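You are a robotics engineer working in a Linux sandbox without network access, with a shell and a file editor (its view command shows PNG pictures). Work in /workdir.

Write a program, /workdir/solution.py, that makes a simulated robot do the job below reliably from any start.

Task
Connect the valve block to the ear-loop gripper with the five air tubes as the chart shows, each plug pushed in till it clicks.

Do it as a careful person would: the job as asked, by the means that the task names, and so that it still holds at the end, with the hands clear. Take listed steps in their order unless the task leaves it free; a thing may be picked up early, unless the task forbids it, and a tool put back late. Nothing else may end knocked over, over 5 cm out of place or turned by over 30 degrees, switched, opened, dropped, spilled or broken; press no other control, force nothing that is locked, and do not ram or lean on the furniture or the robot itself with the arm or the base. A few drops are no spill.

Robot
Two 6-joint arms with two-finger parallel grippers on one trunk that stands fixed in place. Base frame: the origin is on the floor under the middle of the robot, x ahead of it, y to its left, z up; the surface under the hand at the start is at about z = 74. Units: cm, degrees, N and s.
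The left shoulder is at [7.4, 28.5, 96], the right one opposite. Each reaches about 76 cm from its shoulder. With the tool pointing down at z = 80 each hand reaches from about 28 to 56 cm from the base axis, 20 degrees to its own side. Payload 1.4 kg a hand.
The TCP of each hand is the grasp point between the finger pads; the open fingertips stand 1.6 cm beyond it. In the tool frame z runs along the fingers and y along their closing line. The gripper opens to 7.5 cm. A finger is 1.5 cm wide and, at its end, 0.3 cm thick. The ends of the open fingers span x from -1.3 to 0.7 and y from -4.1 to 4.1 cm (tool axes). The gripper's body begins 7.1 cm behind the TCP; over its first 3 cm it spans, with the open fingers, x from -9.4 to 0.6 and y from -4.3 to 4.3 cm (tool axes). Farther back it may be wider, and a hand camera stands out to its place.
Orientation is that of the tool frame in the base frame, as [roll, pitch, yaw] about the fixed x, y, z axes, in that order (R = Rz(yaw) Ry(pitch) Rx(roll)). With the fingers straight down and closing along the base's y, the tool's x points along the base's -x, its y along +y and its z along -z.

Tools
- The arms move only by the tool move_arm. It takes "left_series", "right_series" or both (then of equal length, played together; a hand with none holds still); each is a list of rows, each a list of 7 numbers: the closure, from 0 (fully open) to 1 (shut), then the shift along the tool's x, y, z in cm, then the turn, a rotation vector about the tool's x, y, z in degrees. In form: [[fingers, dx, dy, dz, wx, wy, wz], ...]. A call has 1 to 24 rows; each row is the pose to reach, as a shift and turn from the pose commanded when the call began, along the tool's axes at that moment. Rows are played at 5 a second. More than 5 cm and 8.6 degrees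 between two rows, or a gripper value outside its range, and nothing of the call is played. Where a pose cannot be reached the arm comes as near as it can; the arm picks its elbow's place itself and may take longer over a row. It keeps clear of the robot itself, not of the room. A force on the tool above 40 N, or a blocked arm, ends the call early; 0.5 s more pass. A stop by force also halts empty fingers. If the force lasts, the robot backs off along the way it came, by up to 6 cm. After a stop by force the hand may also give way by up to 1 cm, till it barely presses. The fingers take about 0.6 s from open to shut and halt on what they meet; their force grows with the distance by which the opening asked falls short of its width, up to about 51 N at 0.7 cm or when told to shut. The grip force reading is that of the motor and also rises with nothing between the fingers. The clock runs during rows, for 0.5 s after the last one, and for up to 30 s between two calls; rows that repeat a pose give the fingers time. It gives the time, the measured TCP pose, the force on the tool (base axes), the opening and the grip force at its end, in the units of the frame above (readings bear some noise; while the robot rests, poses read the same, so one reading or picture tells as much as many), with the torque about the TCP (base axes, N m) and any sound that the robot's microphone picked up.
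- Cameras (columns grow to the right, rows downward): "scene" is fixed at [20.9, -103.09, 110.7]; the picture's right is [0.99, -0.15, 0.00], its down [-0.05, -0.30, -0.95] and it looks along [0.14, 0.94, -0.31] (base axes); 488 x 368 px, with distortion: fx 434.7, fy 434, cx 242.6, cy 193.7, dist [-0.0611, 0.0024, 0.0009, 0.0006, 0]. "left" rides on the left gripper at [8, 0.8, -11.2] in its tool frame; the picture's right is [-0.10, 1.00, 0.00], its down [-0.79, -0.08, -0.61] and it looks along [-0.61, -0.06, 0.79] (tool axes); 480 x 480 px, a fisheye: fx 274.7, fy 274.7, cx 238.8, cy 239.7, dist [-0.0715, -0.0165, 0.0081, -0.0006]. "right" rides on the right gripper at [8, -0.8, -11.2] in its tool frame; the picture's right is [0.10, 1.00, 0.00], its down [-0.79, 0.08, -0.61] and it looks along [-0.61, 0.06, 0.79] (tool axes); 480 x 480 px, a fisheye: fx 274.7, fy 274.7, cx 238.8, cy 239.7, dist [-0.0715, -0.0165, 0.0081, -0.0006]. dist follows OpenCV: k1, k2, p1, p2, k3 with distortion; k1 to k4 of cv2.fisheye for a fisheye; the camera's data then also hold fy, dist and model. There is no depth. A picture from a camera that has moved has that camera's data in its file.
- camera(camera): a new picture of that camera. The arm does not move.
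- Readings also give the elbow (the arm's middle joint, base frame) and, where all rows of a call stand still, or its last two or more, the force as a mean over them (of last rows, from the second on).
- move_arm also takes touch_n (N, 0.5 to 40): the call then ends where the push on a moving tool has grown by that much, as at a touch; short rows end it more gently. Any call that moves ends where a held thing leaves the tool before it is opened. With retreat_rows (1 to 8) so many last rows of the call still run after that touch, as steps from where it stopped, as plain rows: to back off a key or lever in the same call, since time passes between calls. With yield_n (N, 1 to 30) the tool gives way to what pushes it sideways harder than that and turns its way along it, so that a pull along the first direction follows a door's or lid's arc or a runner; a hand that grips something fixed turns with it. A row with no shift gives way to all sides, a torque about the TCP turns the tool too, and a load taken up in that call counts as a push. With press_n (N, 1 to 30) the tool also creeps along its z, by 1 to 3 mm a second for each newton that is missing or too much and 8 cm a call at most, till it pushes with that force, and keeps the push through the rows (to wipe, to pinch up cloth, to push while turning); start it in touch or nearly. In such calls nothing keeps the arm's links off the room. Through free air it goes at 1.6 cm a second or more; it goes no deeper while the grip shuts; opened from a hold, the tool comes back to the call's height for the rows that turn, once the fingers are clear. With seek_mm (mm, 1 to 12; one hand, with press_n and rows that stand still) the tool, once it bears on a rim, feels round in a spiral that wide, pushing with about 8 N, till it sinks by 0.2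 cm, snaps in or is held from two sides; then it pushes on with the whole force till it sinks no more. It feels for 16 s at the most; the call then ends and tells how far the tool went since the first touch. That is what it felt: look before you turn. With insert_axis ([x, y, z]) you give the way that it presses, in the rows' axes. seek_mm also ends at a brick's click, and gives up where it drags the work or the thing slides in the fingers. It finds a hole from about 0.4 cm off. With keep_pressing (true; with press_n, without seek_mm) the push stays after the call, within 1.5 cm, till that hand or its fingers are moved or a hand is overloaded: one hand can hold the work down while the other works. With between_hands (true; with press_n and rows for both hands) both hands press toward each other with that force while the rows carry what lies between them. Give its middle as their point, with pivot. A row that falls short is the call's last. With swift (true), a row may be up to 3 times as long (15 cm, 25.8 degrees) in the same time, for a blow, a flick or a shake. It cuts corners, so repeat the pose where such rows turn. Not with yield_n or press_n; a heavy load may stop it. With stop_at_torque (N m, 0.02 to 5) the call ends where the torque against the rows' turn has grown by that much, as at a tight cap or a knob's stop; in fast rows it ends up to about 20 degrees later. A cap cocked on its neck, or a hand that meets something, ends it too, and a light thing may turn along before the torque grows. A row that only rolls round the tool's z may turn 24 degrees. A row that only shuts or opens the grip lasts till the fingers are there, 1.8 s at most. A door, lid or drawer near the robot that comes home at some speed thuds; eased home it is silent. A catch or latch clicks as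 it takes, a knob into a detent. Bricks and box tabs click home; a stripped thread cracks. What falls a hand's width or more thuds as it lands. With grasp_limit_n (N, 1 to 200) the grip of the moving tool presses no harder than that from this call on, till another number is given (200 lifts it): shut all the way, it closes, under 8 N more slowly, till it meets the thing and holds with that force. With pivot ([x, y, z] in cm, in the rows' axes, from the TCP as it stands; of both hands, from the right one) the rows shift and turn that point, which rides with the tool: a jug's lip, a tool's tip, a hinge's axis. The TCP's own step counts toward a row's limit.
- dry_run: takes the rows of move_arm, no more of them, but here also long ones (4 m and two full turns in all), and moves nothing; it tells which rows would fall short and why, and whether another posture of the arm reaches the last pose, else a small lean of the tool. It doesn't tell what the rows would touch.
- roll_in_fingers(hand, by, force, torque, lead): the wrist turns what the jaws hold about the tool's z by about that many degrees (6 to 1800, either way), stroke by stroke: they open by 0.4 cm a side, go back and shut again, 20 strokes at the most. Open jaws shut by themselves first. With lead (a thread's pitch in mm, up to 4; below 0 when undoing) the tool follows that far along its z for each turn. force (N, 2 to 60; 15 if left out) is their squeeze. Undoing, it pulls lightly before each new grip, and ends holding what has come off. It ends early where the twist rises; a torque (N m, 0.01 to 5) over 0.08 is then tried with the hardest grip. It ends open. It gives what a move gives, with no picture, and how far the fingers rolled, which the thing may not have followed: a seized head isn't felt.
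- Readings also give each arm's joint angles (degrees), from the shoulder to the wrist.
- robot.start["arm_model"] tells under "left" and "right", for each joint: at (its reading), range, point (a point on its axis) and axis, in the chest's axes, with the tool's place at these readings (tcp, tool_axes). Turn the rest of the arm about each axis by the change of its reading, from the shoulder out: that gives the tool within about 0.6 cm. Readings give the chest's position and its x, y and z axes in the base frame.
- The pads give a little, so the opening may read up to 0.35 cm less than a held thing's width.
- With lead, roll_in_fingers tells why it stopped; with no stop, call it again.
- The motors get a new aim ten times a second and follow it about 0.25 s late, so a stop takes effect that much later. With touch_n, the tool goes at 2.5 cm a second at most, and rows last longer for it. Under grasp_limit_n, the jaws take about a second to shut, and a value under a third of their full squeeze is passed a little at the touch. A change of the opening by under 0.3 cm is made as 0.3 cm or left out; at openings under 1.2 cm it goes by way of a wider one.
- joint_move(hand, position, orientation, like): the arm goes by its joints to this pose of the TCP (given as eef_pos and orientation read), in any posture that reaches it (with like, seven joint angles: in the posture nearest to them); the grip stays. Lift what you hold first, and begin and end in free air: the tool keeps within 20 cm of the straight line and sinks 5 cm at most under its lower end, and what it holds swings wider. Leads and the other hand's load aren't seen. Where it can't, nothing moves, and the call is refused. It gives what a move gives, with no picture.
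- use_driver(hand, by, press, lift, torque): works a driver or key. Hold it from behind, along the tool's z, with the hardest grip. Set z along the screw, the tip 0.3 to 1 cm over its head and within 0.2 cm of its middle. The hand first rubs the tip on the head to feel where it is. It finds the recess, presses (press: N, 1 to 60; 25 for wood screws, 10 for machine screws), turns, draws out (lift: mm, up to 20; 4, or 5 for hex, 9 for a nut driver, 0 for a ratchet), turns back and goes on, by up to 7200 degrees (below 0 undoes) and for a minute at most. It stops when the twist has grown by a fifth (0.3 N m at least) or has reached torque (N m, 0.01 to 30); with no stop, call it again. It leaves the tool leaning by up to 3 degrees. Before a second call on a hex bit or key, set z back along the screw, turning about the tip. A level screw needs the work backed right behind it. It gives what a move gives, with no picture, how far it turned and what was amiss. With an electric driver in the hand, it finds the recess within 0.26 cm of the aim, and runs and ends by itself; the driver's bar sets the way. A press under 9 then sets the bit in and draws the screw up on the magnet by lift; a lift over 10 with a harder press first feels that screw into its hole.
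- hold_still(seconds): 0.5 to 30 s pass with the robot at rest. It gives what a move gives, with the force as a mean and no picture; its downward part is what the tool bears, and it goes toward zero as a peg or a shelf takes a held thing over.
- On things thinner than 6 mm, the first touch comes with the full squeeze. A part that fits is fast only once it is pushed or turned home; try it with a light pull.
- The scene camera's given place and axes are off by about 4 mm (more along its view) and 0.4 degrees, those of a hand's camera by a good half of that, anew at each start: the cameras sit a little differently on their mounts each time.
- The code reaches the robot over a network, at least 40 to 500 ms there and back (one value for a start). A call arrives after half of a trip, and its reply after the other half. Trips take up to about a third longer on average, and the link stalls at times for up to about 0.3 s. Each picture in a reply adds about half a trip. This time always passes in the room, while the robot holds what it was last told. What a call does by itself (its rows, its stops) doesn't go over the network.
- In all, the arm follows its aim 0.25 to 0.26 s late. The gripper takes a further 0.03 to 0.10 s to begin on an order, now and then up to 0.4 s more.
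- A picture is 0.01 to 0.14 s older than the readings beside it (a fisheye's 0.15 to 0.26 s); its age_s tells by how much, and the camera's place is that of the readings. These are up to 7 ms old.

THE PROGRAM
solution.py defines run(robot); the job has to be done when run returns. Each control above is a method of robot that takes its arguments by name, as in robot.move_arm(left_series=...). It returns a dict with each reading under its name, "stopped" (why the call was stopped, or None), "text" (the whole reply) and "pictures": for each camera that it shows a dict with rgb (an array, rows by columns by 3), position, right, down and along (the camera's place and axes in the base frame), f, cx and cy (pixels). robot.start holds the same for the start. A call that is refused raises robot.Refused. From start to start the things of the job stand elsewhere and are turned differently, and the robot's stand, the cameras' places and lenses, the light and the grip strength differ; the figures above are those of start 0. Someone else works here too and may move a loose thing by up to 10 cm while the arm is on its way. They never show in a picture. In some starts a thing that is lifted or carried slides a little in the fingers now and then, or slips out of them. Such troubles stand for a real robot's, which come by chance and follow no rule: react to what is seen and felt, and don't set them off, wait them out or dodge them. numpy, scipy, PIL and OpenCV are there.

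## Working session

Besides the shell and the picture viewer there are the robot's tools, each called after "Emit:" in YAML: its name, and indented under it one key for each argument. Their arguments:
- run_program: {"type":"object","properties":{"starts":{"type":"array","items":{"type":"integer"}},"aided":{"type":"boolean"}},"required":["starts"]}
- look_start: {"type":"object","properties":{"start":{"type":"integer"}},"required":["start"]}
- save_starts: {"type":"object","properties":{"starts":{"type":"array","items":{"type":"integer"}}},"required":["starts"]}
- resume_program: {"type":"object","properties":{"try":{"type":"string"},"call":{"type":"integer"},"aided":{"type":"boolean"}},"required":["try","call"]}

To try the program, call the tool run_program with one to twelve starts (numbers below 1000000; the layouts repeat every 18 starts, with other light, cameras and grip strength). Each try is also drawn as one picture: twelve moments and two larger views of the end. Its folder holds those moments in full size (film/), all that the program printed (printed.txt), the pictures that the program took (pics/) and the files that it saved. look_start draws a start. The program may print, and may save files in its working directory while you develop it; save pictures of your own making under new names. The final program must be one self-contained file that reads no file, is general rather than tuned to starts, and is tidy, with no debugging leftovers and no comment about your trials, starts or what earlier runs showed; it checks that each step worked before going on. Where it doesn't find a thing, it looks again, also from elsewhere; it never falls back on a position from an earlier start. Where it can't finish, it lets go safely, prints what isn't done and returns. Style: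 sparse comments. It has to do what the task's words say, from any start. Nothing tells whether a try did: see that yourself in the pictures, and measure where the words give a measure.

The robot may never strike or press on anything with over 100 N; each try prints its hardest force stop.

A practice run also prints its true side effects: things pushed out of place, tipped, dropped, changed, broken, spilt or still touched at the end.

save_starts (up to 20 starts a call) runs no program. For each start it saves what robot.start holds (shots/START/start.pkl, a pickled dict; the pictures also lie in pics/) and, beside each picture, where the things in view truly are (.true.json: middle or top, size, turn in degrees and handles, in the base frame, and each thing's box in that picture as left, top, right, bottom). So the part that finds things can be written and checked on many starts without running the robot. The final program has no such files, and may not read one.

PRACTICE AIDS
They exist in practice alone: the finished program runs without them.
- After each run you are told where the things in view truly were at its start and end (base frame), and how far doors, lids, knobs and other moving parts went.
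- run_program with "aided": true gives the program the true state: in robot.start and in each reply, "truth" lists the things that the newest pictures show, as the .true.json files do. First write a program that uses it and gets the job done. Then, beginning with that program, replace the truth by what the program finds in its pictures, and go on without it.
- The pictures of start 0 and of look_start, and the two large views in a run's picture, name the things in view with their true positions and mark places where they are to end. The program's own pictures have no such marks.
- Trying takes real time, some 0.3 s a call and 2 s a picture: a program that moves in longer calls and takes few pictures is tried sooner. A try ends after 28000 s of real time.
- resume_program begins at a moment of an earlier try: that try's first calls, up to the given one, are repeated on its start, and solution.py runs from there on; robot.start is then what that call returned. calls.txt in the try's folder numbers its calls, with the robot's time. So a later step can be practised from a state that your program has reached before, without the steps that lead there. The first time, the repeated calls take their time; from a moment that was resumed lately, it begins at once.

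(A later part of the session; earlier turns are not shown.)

```bash
cd /workdir && cat src/c_block.py src/d_arm.py
```

```text
class Block:
    """A row of five ports, found by its brass rings and its lettering.

    Its frame: origin in the middle port, x away from the robot, y to the left.
    """

    STEP = 0.08
    ACROSS = np.array([0., -1., 0.])
    ROWS = {"ring": np.array([-1., 0., 0.]), "top": np.array([-1., 0., 0.]), "front": -UP}

    def __init__(self, kind):
        self.kind, self.pose = kind, None
        sheet = cv2.imdecode(np.frombuffer(base64.b64decode(LETTERING[kind]), np.uint8), 0).astype(np.float32)
        x, y = np.abs(plane(np.zeros(3), self.ROWS["ring"], self.ACROSS, 1.12, 1.12, self.STEP)[..., :2]).T
        ring = np.float32(np.exp(-((np.maximum(y, 0.5 * y + 0.866 * x) - 0.69) / 0.17) ** 2)).T
        width = sheet.shape[1] // 5 if kind == "gripper" else 27
        self.marks = []
        for k, name in enumerate(PORTS[kind]):
            port, columns = self.port(name), slice(k * width, (k + 1) * width)
            self.marks += [("ring", port, ring), ("top", port + [-1.95, 0, 0], sheet[:23, columns]),
                           ("front", port + [-FRONT, 0, -1.1], sheet[23:46, columns])]
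        for k in range(3):
            self.marks.append(("front", np.array([-FRONT, PITCH * (1 - k), -2.85]), sheet[46:, 51 * k:51 * k + 51]))

    def port(self, name):
        return np.array([0, PITCH * (2 - PORTS[self.kind].index(name)), 0])

    def port_of(self, colour):
        return self.port(CHART[colour][self.kind == "gripper"])

    def order(self):
        """From the inner port outwards, so that no tube comes to lie across a port that is still empty."""
        return sorted(COLOURS, key=lambda colour: self.port_of(colour)[1], reverse=self.kind == "gripper")

    def boxes(self, margin=0.0):
        """The body, the plugs on it, what is mounted behind it and the chart."""
        spans = [([-FRONT, -10.7, -4], [1.8, 10.7, 0]), ([-0.9, -9.3, 0], [0.9, 9.3, 3.5]),
                 ([-0.5, -13.2, -4], [8, 13.2, -3]), ([1.8, -10.7, -4], [8, 10.7, 4]), ([10.5, -14, -4], [36, 14, 22])]
        return [(self.pose, np.array(low) - margin, np.array(high) + margin) for low, high in spans]

    def search(self, view):
        """Look for the lettering of the top face all over the back of the table."""
        best, step = (3.5, None), 2 * self.STEP
        for yaw in range(-24, 25, 3):
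            R = turn(UP * yaw)
            grid = plane(np.array([50, view.camera.p[1], BLOCK_TOP]), R @ self.ROWS["top"], R @ self.ACROSS, 16, 30, step)
            images = {"ring": view.sample(view.brass, grid), "top": view.sample(view.grey, grid)}
            votes = 0
            for face, centre, pattern in self.marks:
                if face in images:
                    small = cv2.GaussianBlur(pattern, (0, 0), 1.0)[::2, ::2]
                    match = cv2.dilate(cv2.matchTemplate(images[face], small, cv2.TM_CCOEFF_NORMED), np.ones((3, 5)))
                    shift = (np.array(small.shape[::-1]) - 1) / 2 + centre[1::-1] / step
                    votes += cv2.warpAffine(np.maximum(match, 0) ** 2, np.c_[np.eye(2), shift], grid.shape[1::-1])
            if votes.max() > best[0]:
                best = votes.max(), Pose(grid[np.unravel_index(votes.argmax(), votes.shape)], R)
        return best[1] and self.locate(view, best[1], 8)

    def locate(self, view, guess, needed=5):
        """The block's pose in this picture, refined from a guess; None where too little of it shows."""
        x = np.zeros(6)

        def pose(x):
            return Pose(guess.p + x[:3], turn(x[3:]) @ guess.R)

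        def errors(x):
            return np.r_[(view.project(pose(x).at(points)) - pixels).ravel(), x[:3] / 6, x[3:] / 12]

        for reach, tolerance in ((1.2, 3), (0.64, 1), (0.32, 0.5), (0.24, 0.4)):
            points, pixels = self._match(view, pose(x), reach)
            if len(points) < needed:
                return None
            x = least_squares(errors, x, loss="cauchy", f_scale=tolerance).x
        good = np.hypot(*errors(x)[:-6].reshape(-1, 2).T) < 0.8
        self.quality = (good.sum(), len(good))  #D
        return pose(x) if good.sum() >= needed and np.ptp(points[good, 1]) > 8 else None

    def is_empty(self, view, colour):
        """Whether the port for this tube is seen to be empty: its whole brass ring shows."""
        pose = self.locate(view, self.pose) or self.pose
        grid = pose.at(plane(self.port_of(colour), self.ROWS["ring"], self.ACROSS, 1.5, 1.5, self.STEP))
        return cv2.matchTemplate(view.sample(view.brass, grid), self.marks[0][2], cv2.TM_CCOEFF_NORMED).max() > 0.72

    def _match(self, view, pose, reach):
        points, pixels = [], []
        for face, centre, pattern in self.marks:
            pixel = view.project(pose.at(centre))
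            if np.hypot(*(pixel - view.c)) > 255 or pixel.min() < 8 or pixel.max() > 2 * view.c.min() - 8:
                continue
            halves = (np.array(pattern.shape) - 1) / 2 * self.STEP + reach
            grid = pose.at(plane(centre, self.ROWS[face], self.ACROSS, *halves, self.STEP))
            match = cv2.matchTemplate(view.sample(view.brass if face == "ring" else view.grey, grid), pattern,
                                      cv2.TM_CCOEFF_NORMED)
            j, i = np.unravel_index(match.argmax(), match.shape)
            if match[j, i] > (0.4 if face == "ring" else 0.55) and 0 < min(i, j) and max(i, j) < len(match) - 1:
                row, column = (k + (a - c) / (2 * (a - 2 * b + c) - 1e-9) - (len(match) - 1) / 2
                               for k, (a, b, c) in ((j, match[j - 1:j + 2, i]), (i, match[j, i - 1:i + 2])))
                points.append(centre)
                pixels.append(view.project(pose.at(centre + self.STEP * (row * self.ROWS[face] + column * self.ACROSS))))
        return np.array(points), np.array(pixels)
class Link:
    """The robot's controls, with a count of the plugs heard to click in less those heard to pop out."""

    def __init__(self, robot):
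        self.robot, self.start, self.clicks = robot, robot.start, 0

    def call(self, control, **arguments):
        try:
            reply = getattr(self.robot, control)(**arguments)
        except self.robot.Refused as refusal:
            raise Trouble(f"{control} was refused: {refusal}")
        heard = "".join(line for line in reply["text"].splitlines() if line.startswith("heard"))
        self.clicks += heard.count("snap") - heard.count("pop")
        if heard and control == "camera": print("   !! camera", heard)  #D
        return reply


class Arm:
    """Kinematics, calibration and the commanded pose of one arm.

    Joint vectors are as the motors read them; poses are true ones, that is with the calibrated joint offsets.
    """

    JOINTS = [0, 1, 3, 4, 5, 6]
    STIFFNESS = np.array([67, 67, 67, 8.3, 8.3, 8.3])
    FRICTION = np.array([0.17, 0.72, 0.55, 0.27, 0.35, 0.25])
    FINGERTIPS = np.array([[0.69, -3.96, 1.6], [0.69, 3.96, 1.6]])
    FINGERS = [[(242, 199), (233, 201), (219, 232), (146, 316), (140, 345), (242, 345)],
               [(235, 199), (244, 201), (258, 228), (316, 276), (342, 330), (235, 345)]]

    def __init__(self, link, side, block):
        self.link, self.side, self.block = link, side, block
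        self.sign = 1 if side == "left" else -1
        start, model = link.start, link.start["arm_model"][side]
        chest = Pose(np.array(start["chest position"]), np.array(start["chest axes"]).T)
        self.zero, self.limits = (np.array(model[key])[self.JOINTS] for key in ("at", "range"))
        self.points = chest.at(np.array(model["point"])[self.JOINTS])
        self.axes = np.array([unit(chest.R @ model["axis"][j]) for j in self.JOINTS])
        self.home = Pose(chest.at(model["tcp"]), Rotation.from_matrix(chest.R @ np.array(model["tool_axes"]).T).as_matrix())
        self.offset = np.zeros(6)
        self.sag = np.zeros(6)
        self.closure = 0.0
        self.note(start)
        self.aim = self.q
        picture, tool = start["pictures"][side], self.tool()
        axes = Rotation.from_matrix(np.c_[picture["right"], picture["down"], picture["along"]]).as_matrix()
        self.mount = Pose(tool.local(picture["position"]), tool.R.T @ axes)
        self.finger_shift = np.zeros(2)
        self.sightings, self.edges = [], []
        self.misfits = [0.0]

    def chain(self, q):
        """The tool's pose at these angles, and a point and the axis of each joint."""
        link, points, axes = Pose(np.zeros(3), np.eye(3)), [], []
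        for point, R, axis in zip(self.points, turn(self.axes * (q - self.zero)[:, None]), self.axes):
            points.append(link.at(point))
            axes.append(link.R @ axis)
            link = Pose(link.at(point - R @ point), link.R @ R)
        return Pose(link.at(self.home.p), link.R @ self.home.R), np.array(points), np.array(axes)

    def angles(self, pose, q):
        for _ in range(40):
            tool, points, axes = self.chain(q)
            error = np.r_[pose.p - tool.p, np.radians(turn_of(pose.R @ tool.R.T)) * 15]
            if np.linalg.norm(error) < 0.002:
                return q
            J = np.r_[np.cross(axes, tool.p - points).T, 15 * axes.T]
            step = np.degrees(np.linalg.solve(J.T @ J + 0.3 * np.eye(6), J.T @ error))
            q = q + step * min(1, 25 / np.abs(step).max())
        return None

    def tool(self, q=None):
        return self.chain((self.q if q is None else q) + self.offset)[0]

    def reach(self, pose, margin=1.0):
        """Joint angles for this pose, or None where they come closer than the margin to a limit."""
        bearing = np.degrees(np.arctan2(*(pose.p - self.points[0])[1::-1]))
        q = self.angles(pose, np.array([-bearing, 25, 85, 50, 90, 0]))
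        if q is not None:
            q = q - self.offset
            if np.minimum(q - self.limits[:, 0], self.limits[:, 1] - q).min() >= margin:
                return q
        return None

    def need(self, pose):
        q = self.reach(pose)
        if q is None:
            raise Trouble(f"the {self.side} arm does not reach {pose.p.round(1)}")
        return q

    def note(self, reply):
        read = np.array(reply[f"{self.side}_joint angles"])[self.JOINTS]
        pose = Pose(np.array(reply[f"{self.side}_eef_pos"]),
                    Rotation.from_euler("xyz", reply[f"{self.side}_orientation"], degrees=True).as_matrix())
        q = self.angles(pose, read)
        self.q = read if q is None else q
        self.width = reply[f"{self.side}_grip_width"]

    def open_to(self, width):
        self.closure = float(np.clip(1 - width / 7.5, 0, 1))

    def trail(self, way):
        """How far the joints stay behind their aims when they move this way."""
        return self.sag + self.FRICTION * np.sign(way) * (np.abs(way) > 0.05)

    def lead(self, path):
        return [q + self.trail(q - last) for last, q in zip([self.q] + path, path)]

    def learn_sag(self, way):
        """After a move through free air; a wide gap means that the command is not where it was thought to be."""
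        gap = self.aim - self.q - self.trail(way)
        self.aim = self.aim - (gap - np.clip(gap, -0.9, 0.9))
        self.sag = np.clip(self.sag + 0.2 * np.clip(gap, -0.6, 0.6) * (np.abs(way) > 2), -1, 1)

    def run_up(self, pose, back):
        """A last stretch of the way to this pose along which no joint stands still, as a change of angles."""
        q = self.need(pose)
        tool, points, axes = self.chain(q + self.offset)
        J = np.r_[np.cross(axes, tool.at(HELD) - points).T * np.pi / 180, axes.T]
        ways = [np.linalg.solve(J, np.r_[-back, spin]) for spin in itertools.product((0, -2, 2, -4, 4), repeat=3)]
        ways = [way for way in ways if np.all((q - way > self.limits[:, 0]) & (q - way < self.limits[:, 1]))] or ways[:1]
        return max(ways, key=lambda way: np.minimum(np.abs(way) / [1, 1.6, 2, 2.5, 2.5, 1.5], 1).sum() - 0.02 * np.abs(way).sum())

    def glide(self, pose, way, trail):
        """Aims for a steady approach. Short steps stick and slip; this ends the same way each time."""
        q = self.need(pose)
        return [q - way] * 2 + [q - way * left + trail for left in np.linspace(5 / 6, 0, 6)]

    def pressing(self, force):
        """What to add to the aims so that the soft joints press a held plug straight down with this force."""
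        tool, points, axes = self.chain(self.q + self.offset)
        torques = np.cross(axes, tool.at(HELD) - points) @ (-UP * force) / 100
        return np.degrees(torques / self.STIFFNESS)

    def strongest_push(self):
        """Beyond this force the aim would lie in the robot's stand, or so far off that the arm counts as blocked."""
        here = self.chain(self.q)[0]
        for force in range(12, 28):
            aim = self.chain(self.q + self.pressing(force + 1))[0]
            if aim.at(self.mount.p)[0] < STAND + 2.1 or np.linalg.norm(turn_of(aim.R @ here.R.T)) > 39.5:
                return force
        return 28

    def steps(self, aims, pace):
        """The aims, with as many between them as the row limits ask for."""
        out, last = [], self.aim
        for aim in aims:
            for count in itertools.count(1):
                between = [last + (aim - last) * k / count for k in range(count + 1)]
                poses = [self.chain(q)[0] for q in between]
                if all(np.linalg.norm(b.p - a.p) < 4.5 * pace and np.linalg.norm(turn_of(a.R.T @ b.R)) < 8.2 * pace
                       for a, b in zip(poses, poses[1:])):
                    break
            out += between[1:]
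            last = aim
        return out

    def rows(self, aims):
        start = self.chain(self.aim)[0]
        poses = [self.chain(aim)[0] for aim in aims]
        return [[self.closure, *map(float, start.local(pose.p)), *map(float, turn_of(start.R.T @ pose.R))] for pose in poses]

    def view(self, picture, q=None):
        tool = self.tool(q)
        spread = self.width * np.array([9.5, -0.8])
        hand = [np.array(finger) + way * spread for finger, way in zip(self.FINGERS, (-1, 1))]
        hand.append(np.array([(85., 316.), (400, 316), (400, 480), (85, 480)]))
        hand = [(outline - [239.5, 0]) * [self.sign, 1] + [239.5, 0] + self.finger_shift for outline in hand]
        return View(picture, Pose(tool.at(self.mount.p), tool.R @ self.mount.R), tool, hand)

    def look(self):
        reply = self.link.call("camera", camera=self.side)
        DBG.picture(self, reply)  #D
        return self.view(reply["pictures"][self.side])

    def calibrate_mount(self, views):
        """Place the camera by where the open fingertips show; the brightest of several pictures sets them off."""
        light = np.max([view.rgb.max(2) for view in views], 0)
        light = cv2.resize(light, None, fx=4, fy=4, interpolation=cv2.INTER_CUBIC)
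        view = views[-1]
        expected = view.project(view.tool.at(self.FINGERTIPS))
        tips = []
        for x, y in np.int32(4 * expected):
            window = light[y - 44:y + 56, x - 40:x + 40]
            _, labels = cv2.connectedComponents(np.uint8(window < np.percentile(window, [8, 80]).mean()))
            finger = labels == np.bincount(labels[-1], labels[-1] > 0).argmax()
            top = finger.any(1).argmax()
            tips.append([(x - 39.5 + np.nonzero(finger[top:top + 14])[1].mean()) / 4 - 0.5, (y - 44 + top) / 4 - 0.5])
        across = [np.eye(3) - np.outer(ray, ray) for ray in view.rays(tips) @ view.tool.R]
        place = np.linalg.solve(sum(across), sum(A @ tip for A, tip in zip(across, self.FINGERTIPS)))
        print(self.side, "mount", place - self.mount.p)  #D
        if np.linalg.norm(place - self.mount.p) < 1.0:
            self.mount.p = place
            self.finger_shift = np.mean(tips - expected, 0)

    def sight(self, view, block_pose):
        """Remember where the camera stood as seen from the block."""
        self.sightings.append((self.q, Pose(block_pose.local(view.camera.p), block_pose.R.T @ view.camera.R)))

    def sight_stand(self, view):
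        """Remember the camera's rays to the lower front edge of the robot's stand, whose place is known."""
        for y in np.clip(view.camera.p[1], -28, 28) + np.array([-7, 7]):
            grid = plane(np.array([STAND, y, STAND_FOOT]), [1, 0, 0], [0, 1, 0], 4, 2, 0.05)
            grey = np.median(view.sample(view.grey, grid), 1)
            k = np.convolve(grey, np.repeat([1, -1], 12), "valid").argmax() + 12
            print(self.side, "edge", grid[k].mean(0), grey[k + 6], grey[k - 7])  #D
            if view.sample(view.open_part(), grid)[k - 12].all() and grey[k + 6] > 1.6 * grey[k - 7]:
                self.edges.append((self.q, view.camera.local(grid[k].mean(0))))

    def calibrate_joints(self):
        """Fit the joint offsets and the level block's place to all sightings."""
        def block_pose(x):
            return Pose(np.array([x[6], x[7], BLOCK_TOP]), turn(UP * x[8]))

        def errors(x):
            out, block = [x[:6] / [0.5, 0.6, 0.6, 3, 3, 3]], block_pose(x)
            for q, camera in self.sightings:
                tool = self.chain(q + x[:6])[0]
                out += [(tool.at(self.mount.p) - block.at(camera.p)) / 0.2,
                        turn_of(tool.R @ self.mount.R @ (block.R @ camera.R).T) / 0.6]
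            for q, ray in self.edges:
                tool = self.chain(q + x[:6])[0]
                eye, way = tool.at(self.mount.p), tool.R @ self.mount.R @ ray
                out.append([(eye[0] + way[0] * (STAND_FOOT - eye[2]) / way[2] - STAND) / 0.15])
            return np.concatenate(out)

        fit = least_squares(errors, np.r_[self.offset, self.block.pose.p[:2], self.block.pose.yaw], loss="soft_l1")
        self.offset, self.block.pose = fit.x[:6], block_pose(fit.x)
        print(self.side, "offsets", self.offset, "block", fit.x[6:], "res", np.abs(fit.fun[6:6 + 6 * len(self.sightings)]).reshape(-1, 6).max(0), fit.fun[6 + 6 * len(self.sightings):])  #D


class Port:
    """A port as the arm's camera sees it. Offsets count from its mouth, in the block's axes."""

    def __init__(self, arm, colour):
        self.arm, self.colour, self.place = arm, colour, arm.block.port_of(colour)
        self.frame, self.view = arm.block.pose, None

    def measure(self, point):
        """Take a picture; returns the offset of this point of the tool."""
        view = self.view = self.arm.look()
        block = self.arm.block
        self.frame = block.locate(view, self.frame) or block.locate(view, block.pose) or self.frame
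        DBG.port(self, view, point)  #D
        return self.offset(point)

    def offset(self, point):
        return self.frame.local(self.view.tool.at(point)) - self.place

    def point(self, offset):
        """The point of the tool that was at this offset when last measured."""
        return self.view.tool.local(self.frame.at(self.place + offset))

    def pose(self, point, offset, tilt=TILT):
        """The tool's pose, in front of the block, that brings this point of it to this offset."""
        R = self.frame.R @ tool_turn(180, tilt - 90)
        return Pose(self.frame.at(self.place + offset) - R @ point, R)


def hand_points(width):
    """Points on the outside of the hand and its camera, in the tool frame."""
    z = np.arange(1.6, -20, -1.0)
    knots = [-20, -11, -10, -7.1, -5.5, -2.5, 1.6]
    back = np.interp(z, knots, [-8.5, -8.5, -9.4, -9.4, -7, -4.4, -1.0])
    half = np.interp(z, knots, [4, 4, 4.6, 4.4, width / 2 + 2.4, width / 2 + 1.7, width / 2 + 0.3])
    points = [(b + (0.7 - b) * u, h * v, depth) for depth, b, h in zip(z, back, half)
              for u in np.linspace(0, 1, 6) for v in (-1, -0.5, 0, 0.5, 1) if u in (0, 1) or abs(v) == 1]
    return np.array(points + list(itertools.product(np.arange(1.5, 11, 1.5), (-2.6, 0, 2.6), (-14.5, -12, -9.8))))
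```

```bash
cd /workdir && sed -n 1,330p src/e_job.py
```

```text
class Job:
    SLAB = (Pose(np.zeros(3), np.eye(3)), np.array([-20, -43, STAND_FOOT]), np.array([STAND, 43, 86]))

    def __init__(self, robot):
        self.link = Link(robot)
        self.arms = [Arm(self.link, "left", Block("valve")), Arm(self.link, "right", Block("gripper"))]
        self.reset()  #D

    def reset(self):  #D
        self.hand = hand_points(WIDE)
        self.seated, self.begun, self.rounds, self.tidied = set(), set(), Counter(), Counter()
        self.views, self.loose, self.missed = [], [], []
        self.holding = None

    # ---- moving

    def play(self, plans, pace=1.0, hold=0):
        """Run the arms' aims together."""
        series = {arm: arm.steps(aims, pace) for arm, aims in plans.items()}
        count = max(map(len, series.values())) + hold
        for first in range(0, count, 24):
            part = {arm: (aims + aims[-1:] * count)[first:min(first + 24, count)] for arm, aims in series.items()}
            reply = self.link.call("move_arm", **{f"{arm.side}_series": arm.rows(aims) for arm, aims in part.items()})
            DBG.move(reply)  #D
            for arm, aims in part.items():
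                arm.note(reply)
                arm.aim = arm.q if reply["stopped"] else aims[-1]
            if reply["stopped"]:
                raise Stop(f"a move was stopped: {reply['stopped']}")

    def boxes(self, margin=0.0):
        return [box for arm in self.arms if arm.block.pose for box in arm.block.boxes(margin)]

    def clearance(self, tool):
        """The hand's distance from the blocks, the chart and the robot's stand, and its body's from the table."""
        points = tool.at(self.hand)
        gaps = [np.maximum(low - pose.local(points), pose.local(points) - high).max(1).min()
                for pose, low, high in self.boxes() + [self.SLAB]]
        return min(*gaps, points[self.hand[:, 2] < -5, 2].min() - TABLE)

    def follow(self, paths, pace=1.0):
        ways = {arm: path[-1] - ([arm.q] + path)[-2] for arm, path in paths.items()}
        self.play({arm: arm.lead(path) for arm, path in paths.items()}, pace)
        for arm, path in paths.items():
            miss = np.linalg.norm(arm.tool().p - arm.tool(path[-1]).p)
            DBG.lag(arm, path[-1])  #D
            arm.learn_sag(ways[arm])
            if miss > 3:
                raise Trouble(f"the {arm.side} hand fell short by {miss:.1f} cm")

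    def go(self, arm, *poses):
        self.follow({arm: [arm.need(pose) for pose in poses]}, 0.7)

    def route(self, arm, pose):
        """A joint path to this pose, over as much extra height as keeps the hand clear, or else by the perch."""
        goal, here = arm.need(pose), arm.tool()
        room = min(2.5, self.clearance(here), self.clearance(pose)) - 0.3
        floor = min(here.p[2], pose.p[2], TABLE + 8) - 0.5
        rises = ((0, 0), (4, 0), (0, 4), (4, 4), (9, 4), (4, 9), (9, 9), (14, 14))
        for via, (first, last) in itertools.product(([], [self.perch(arm)]), rises):
            stops = [here.moved(UP * first)] * (first > 0) + via + [pose.moved(UP * last)] * (last > 0)
            path = [arm.reach(stop) for stop in stops] + [goal]
            if all(q is not None for q in path):
                tools = (arm.tool(q) for a, b in zip([arm.q] + path, path) for q in np.linspace(a, b, 10))
                if all(self.clearance(tool) > room and tool.p[2] > floor for tool in tools):
                    return path
        raise Trouble(f"no clear way for the {arm.side} hand")

    def travel(self, goals):
        self.follow({arm: self.route(arm, pose) for arm, pose in goals.items()})

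    def grip(self, arm, width):
        arm.open_to(width)
        self.play({arm: [arm.aim]}, hold=3)

    def release(self, arm):
        self.holding = None
        self.grip(arm, NARROW)

    @staticmethod
    def perch(arm, ahead=0, outwards=0, up=0, tilt=0):
        return Pose(np.array([34. + ahead, -6 + (28 + outwards) * arm.sign, 99 + up]), tool_turn(180, -tilt))

    # ---- finding the blocks

    def prepare(self):
        """Find each block, and calibrate each arm and its camera on it."""
        views = {arm: [arm.view(self.link.start["pictures"][arm.side])] for arm in self.arms}
        for shift in ([0, 0, 0], [-5, 5, 2], [3, -5, 0], [-4, 11, 4], [-4, -11, 4]):
            self.travel({arm: Pose(np.array([41, -9.5 + 14 * arm.sign, 94]) + shift, tool_turn(180, -25))
                         for arm in self.arms})
            for arm in self.arms:
                views[arm].append(arm.look())
                pose = None if arm.block.pose else arm.block.search(views[arm][-1])
                if pose:
                    arm.sight(views[arm][-1], pose)
                    arm.block.pose = pose
                    arm.calibrate_joints()
            if all(arm.block.pose for arm in self.arms):
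                break
        else:
            raise Trouble("a block was not found")
        for place, swing, tilt in (([-5, 0, 10], 0, -55), ([-6, 4, 11], -25, -35)):
            self.travel({arm: Pose(arm.block.pose.at(np.multiply(place, [1, arm.sign, 1])),
                                   tool_turn(arm.block.pose.yaw + 180 + swing * arm.sign, tilt)) for arm in self.arms})
            for arm in self.arms:
                view = arm.look()
                views[arm].append(view)
                pose = arm.block.locate(view, arm.block.pose, 8) or arm.block.search(view)
                if pose:
                    arm.sight(view, pose)
                    arm.calibrate_joints()
        self.travel({arm: self.perch(arm, -4, 0, -6, -6) for arm in self.arms})
        for arm in self.arms:
            views[arm].append(arm.look())
            arm.sight_stand(views[arm][-1])
            arm.calibrate_mount(views[arm])
            arm.calibrate_joints()

    # ---- finding the plugs

    def missing(self):
        return [(colour, arm) for arm in self.arms for colour in arm.block.order() if (colour, arm.side) not in self.seated]

    def find(self, colour, arm):
        """Survey the table for the end of this tube that goes to this arm's block, from several places if need be."""
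        self.views, seen, outer = [], [], None
        ends = sum(c == colour for c, _ in self.missing())
        for place in ((0, 0, 0, 0), (7, -7, -4, 22), (-4, 9, -2, 0), (7, 8, -4, 22), (-5, -8, -2, 0)):
            goals = {a: self.perch(a, *place) for a in self.arms}
            goals = {a: pose for a, pose in goals.items()
                     if np.linalg.norm(a.tool().p - pose.p) > 2 and a.reach(pose) is not None}
            for a in goals:
                a.open_to(NARROW)
            if goals:
                self.travel(goals)
            for a in self.arms:
                self.views.append(a.look())
                seen += self.views[-1].plugs([37, a.tool().p[1]], (23, 34), self.boxes(0.5))
            seen = distinct(seen, lambda plug: np.linalg.norm(plug.p - plug.view.camera.p) / 100 - plug.score)
            self.loose = [plug for plug in seen if plug.score > 0.6]
            DBG.survey(self.loose)  #D
            same = [plug for plug in seen if plug.colour == colour][:ends]
            outer = max(same, key=lambda plug: plug.p[1] * arm.sign, default=None)
            if outer and len(same) < ends and level(outer.heading)[1] * arm.sign < 0.7:
                outer = None
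            if outer and outer.score > 0.6 and (min(p.score for p in same) > 0.6 or level(outer.heading)[1] * arm.sign > 0.7):
                break
        return outer

    def refind(self, arm, plug):
        view = arm.look()
        near = view.plugs(plug.p, (13, 13), self.boxes(0.2), [plug.colour])
        for other in near:
            if np.linalg.norm(other.p - plug.p) < 2 and level(other.heading) @ level(plug.heading) < -0.85 \
                    and other.score < plug.score - 0.15:
                other.heading += 180
        DBG.plug(arm, plug, near)  #D
        return min(near, key=lambda other: np.linalg.norm(other.p - plug.p) - 10 * other.score, default=None)

    # ---- picking

    @staticmethod
    def grasp_pose(plug, grasp):
        """The tool's pose with the fingertips down on the table beside the plug."""
        R = tool_turn(plug.heading + grasp.swing, grasp.tilt, grasp.lean)
        R = R @ turn([0, DBG.pick_tilt * (grasp.tilt == TILT), 0])  #D
        tips = box_points([-1.0, -NARROW / 2 - 0.2, 1.6], [0.7, NARROW / 2 + 0.2, 1.6]) @ R.T
        p = plug.p - R @ plug.held_at(grasp)
        if isinstance(plug, Stretch) or grasp.tilt != TILT or grasp.lean:
            p = p + R[:, 2] * (TABLE - p[2] - tips[:, 2].min()) / R[2, 2]
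        return Pose(p, R)

    @staticmethod
    def hover(pose):
        return pose.moved(1.5 * UP - 5 * pose.R[:, 2])

    def feasible(self, arm, plug, grasp, margin=1.0):
        pose = self.grasp_pose(plug, grasp)
        poses = (pose, self.hover(pose))
        return all(self.clearance(p) > 0.6 * margin for p in poses) and \
            all(arm.reach(p, 4 * margin) is not None for p in poses)

    def port_grasp(self, arm, plug, margin=1.0):
        grasps = (Grasp(swing, TILT, 0) for swing in (0, 9, -9, 17, -17))
        return next((grasp for grasp in grasps if self.feasible(arm, plug, grasp, margin)), None)

    def any_grasp(self, arm, *places):
        """The most natural grasp that works at all these places. A tube bends, but slips under leaning fingers."""
        tube = isinstance(places[0], Stretch)
        options = itertools.product(range(-45 - 15 * tube, 46 + 15 * tube, 15), (0, 180), (0, 18, -18, TILT),
                                    (0,) if tube else (0, 12, -12, 24, -24))
        options = sorted(options, key=lambda o: abs(o[0]) + o[1] / 9 + abs(o[2] - 10) / 3 + 1.5 * abs(o[3]))
        grasps = (Grasp(swing + flip, tilt, lean) for swing, flip, tilt, lean in options)
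        return next((grasp for grasp in grasps if all(self.feasible(arm, place, grasp) for place in places)), None)

    def plug_under_hand(self, place, grasp, opening):
        """Another plug that the fingers or the hand's underside would come down on."""
        for other in self.loose:
            s, t, _ = (other.p - place.p) @ turn(UP * (place.heading + grasp.swing))
            reach = 3 + (0.3 * grasp.tilt if grasp.tilt > 25 else 0.1 * grasp.tilt)
            if -reach < s < 1.5 and abs(t) < opening / 2 + 1.25 + 0.2 * abs(s) \
                    and (other.colour != place.colour or isinstance(place, Stretch)):
                return other
        return None

    def obstacle(self, plug, grasp, opening):
        """The colour and place of another tube or plug that lies where the hand goes."""
        other = self.plug_under_hand(plug, grasp, opening)
        if other:
            return other.colour, other.p
        return plug.view.in_the_way(plug, plug.heading + grasp.swing, opening, self.boxes(0.2))

    def approach(self, arm, plug, plan):
        """Hover over the plug, following it where it was moved. Returns the grasp, or None where there is none."""
        arm.open_to(NARROW)
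        for _ in range(4):
            grasp = plan(arm, plug)
            if grasp is None:
                return None
            self.travel({arm: self.hover(self.grasp_pose(plug, grasp))})
            seen = self.refind(arm, plug)
            if seen is None:
                raise Trouble(f"the {plug.colour} plug is not where it was")
            settled = np.linalg.norm(seen.p - plug.p) < 2.5 and level(seen.heading) @ level(plug.heading) > 0.97
            plug.p, plug.heading, plug.score, plug.view = seen.p, seen.heading, seen.score, seen.view
            if settled:
                return plan(arm, plug)
        raise Trouble(f"the {plug.colour} plug does not stay put")

    def straddle(self, arm, plug, grasp, exact):
        """Lower the open fingers round the plug; returns whether they came to rest in the right place."""
        back = UP if exact else -self.grasp_pose(plug, grasp).R[:, 2]
        way = arm.run_up(self.grasp_pose(plug, grasp), 2.4 * back)
        trail, height, lead = arm.trail(way), 1.5, 0
        axes = turn(UP * (plug.heading + 180 * round(grasp.swing / 180))).T[:2]
        for _ in range(6):
            pose = self.grasp_pose(plug, grasp).moved(height * back + lead * axes[0])
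            try:
                self.play({arm: arm.glide(pose, way, trail)}, 0.7)
            except Stop:
                height += 0.3
                continue
            shift = plug.shift_in(arm.look(), axes)
            if shift is None:
                return False
            plug.p = plug.p + shift @ axes
            error = self.grasp_pose(plug, grasp).p - arm.tool().p
            along, across = axes @ error
            print("   glide", height, shift, round(float(DBG.front), 2), "err", axes @ error, error[2].round(2), DBG.truth(plug.colour, plug.p))  #D
            if height > 1:
                trail = arm.aim - arm.q
                if np.linalg.norm(error + height * back) < 1.2:
                    height = -0.5 if grasp.tilt > 25 else -0.3
            elif (-0.25 < along < 0.4 if exact else abs(along) < 0.7) and abs(across) < 0.5 and error[2] > -0.5:
                return True
            else:
                # The hand may press down on the tube and so drive the plug ahead of it.
                lead = shift[0] if 0.4 < shift[0] < 1.2 else 0
        return False

    def pick(self, arm, plug, grasp, exact):
        """Returns how far the plug's axis is likely to lie short of its usual depth in the fingers."""
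        arm.open_to(NARROW if grasp.lean or self.obstacle(plug, grasp, WIDE) else WIDE)
        ready = self.straddle(arm, plug, grasp, exact)
        pose = self.grasp_pose(plug, grasp)
        if ready:
            self.holding = arm, plug, grasp
            self.grip(arm, 0)
            print("   width", arm.width, arm.tool().p - pose.p, tuple(grasp))  #D
        rise = arm.tool().p[2] - pose.p[2]
        self.go(arm, pose.moved(1.5 * UP), self.hover(pose))
        if not ready:
            raise Trouble(f"the fingers do not get round the {plug.colour} plug")
        self.check_grip()
        return np.clip(-0.65 * rise - 0.8 * (arm.width - 1.46), -0.5, 0.5)

    def check_grip(self):
        arm, plug, _ = self.holding
        if not 1.05 < arm.width < 1.8:
            raise Trouble(f"the grip on the {plug.colour} plug reads {arm.width} cm")

    # ---- shifting tubes

    def stretches(self, colour, near):
        """Free stretches of this tube in the survey's pictures, the nearest first."""
        found = [spot for view in self.views
                 for spot in view.stretches(colour, [37, view.tool.p[1]], (23, 30), self.boxes(0.5))]
        return sorted(found, key=lambda spot: np.linalg.norm(spot.p - near))

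    def drag(self, moves):
        """Pinch a tube at the first of these stretches that a hand gets at, and move it by the shift given with it."""
        for spot, shift in [move for move in moves if self.may_drag(*move)][:50]:
            goal = replace(spot, p=spot.p + shift)
            for arm in sorted(self.arms, key=lambda a: abs(a.points[0, 1] - spot.p[1])):
                grasp = abs(arm.points[0, 1] - spot.p[1]) < 42 and self.any_grasp(arm, spot, goal)
                if grasp and not any(self.plug_under_hand(place, grasp, NARROW) for place in (spot, goal)):
                    print("   drag", spot.colour, spot.p[:2], round(spot.heading), shift[:2], arm.side, tuple(grasp))  #D
                    self.missed.append(spot.p)
                    self.pinch(arm, spot, grasp, shift)
                    self.missed.pop()
                    return True
        return False

    def may_drag(self, spot, shift):
        """Not where that failed before, next to a plug, towards the stand or away from where the tube is plugged in."""
        goal = spot.p + shift
        ports = [arm.block.pose.at(arm.block.port_of(spot.colour)) for arm in self.arms
                 if (spot.colour, arm.side) in self.seated]
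        return (goal[0] > min(STAND + 4, spot.p[0])
                and all(np.linalg.norm(spot.p - p) > 3 for p in self.missed)
                and all(np.linalg.norm(spot.p - plug.p) > 4 for plug in self.loose)
                and all(np.linalg.norm(goal - p) - np.linalg.norm(spot.p - p) < 3 + np.linalg.norm(spot.p - p) / 8 for p in ports))

    def pinch(self, arm, spot, grasp, shift):
        arm.open_to(NARROW + 2.2 * level(grasp.swing)[1] ** 2)
        self.travel({arm: self.hover(self.grasp_pose(spot, grasp))})
        near = arm.look().stretches(spot.colour, spot.p, (4, 4), self.boxes(0.2))
        if near:
            seen = min(near, key=lambda other: np.linalg.norm(other.p - spot.p))
            across = level(seen.heading + 90)
            spot.p = spot.p + across * ((seen.p - spot.p) @ across)
        if not self.straddle(arm, spot, grasp, False):
            raise Trouble(f"the fingers do not get round the {spot.colour} tube")
        pose = self.grasp_pose(spot, grasp)
        try:
            self.grip(arm, 0)
            print("   pinched", len(near), arm.width, arm.tool().p - pose.p)  #D
            if not 0.05 < arm.width < 0.6:
                raise Trouble(f"the fingers missed the {spot.colour} tube")
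```

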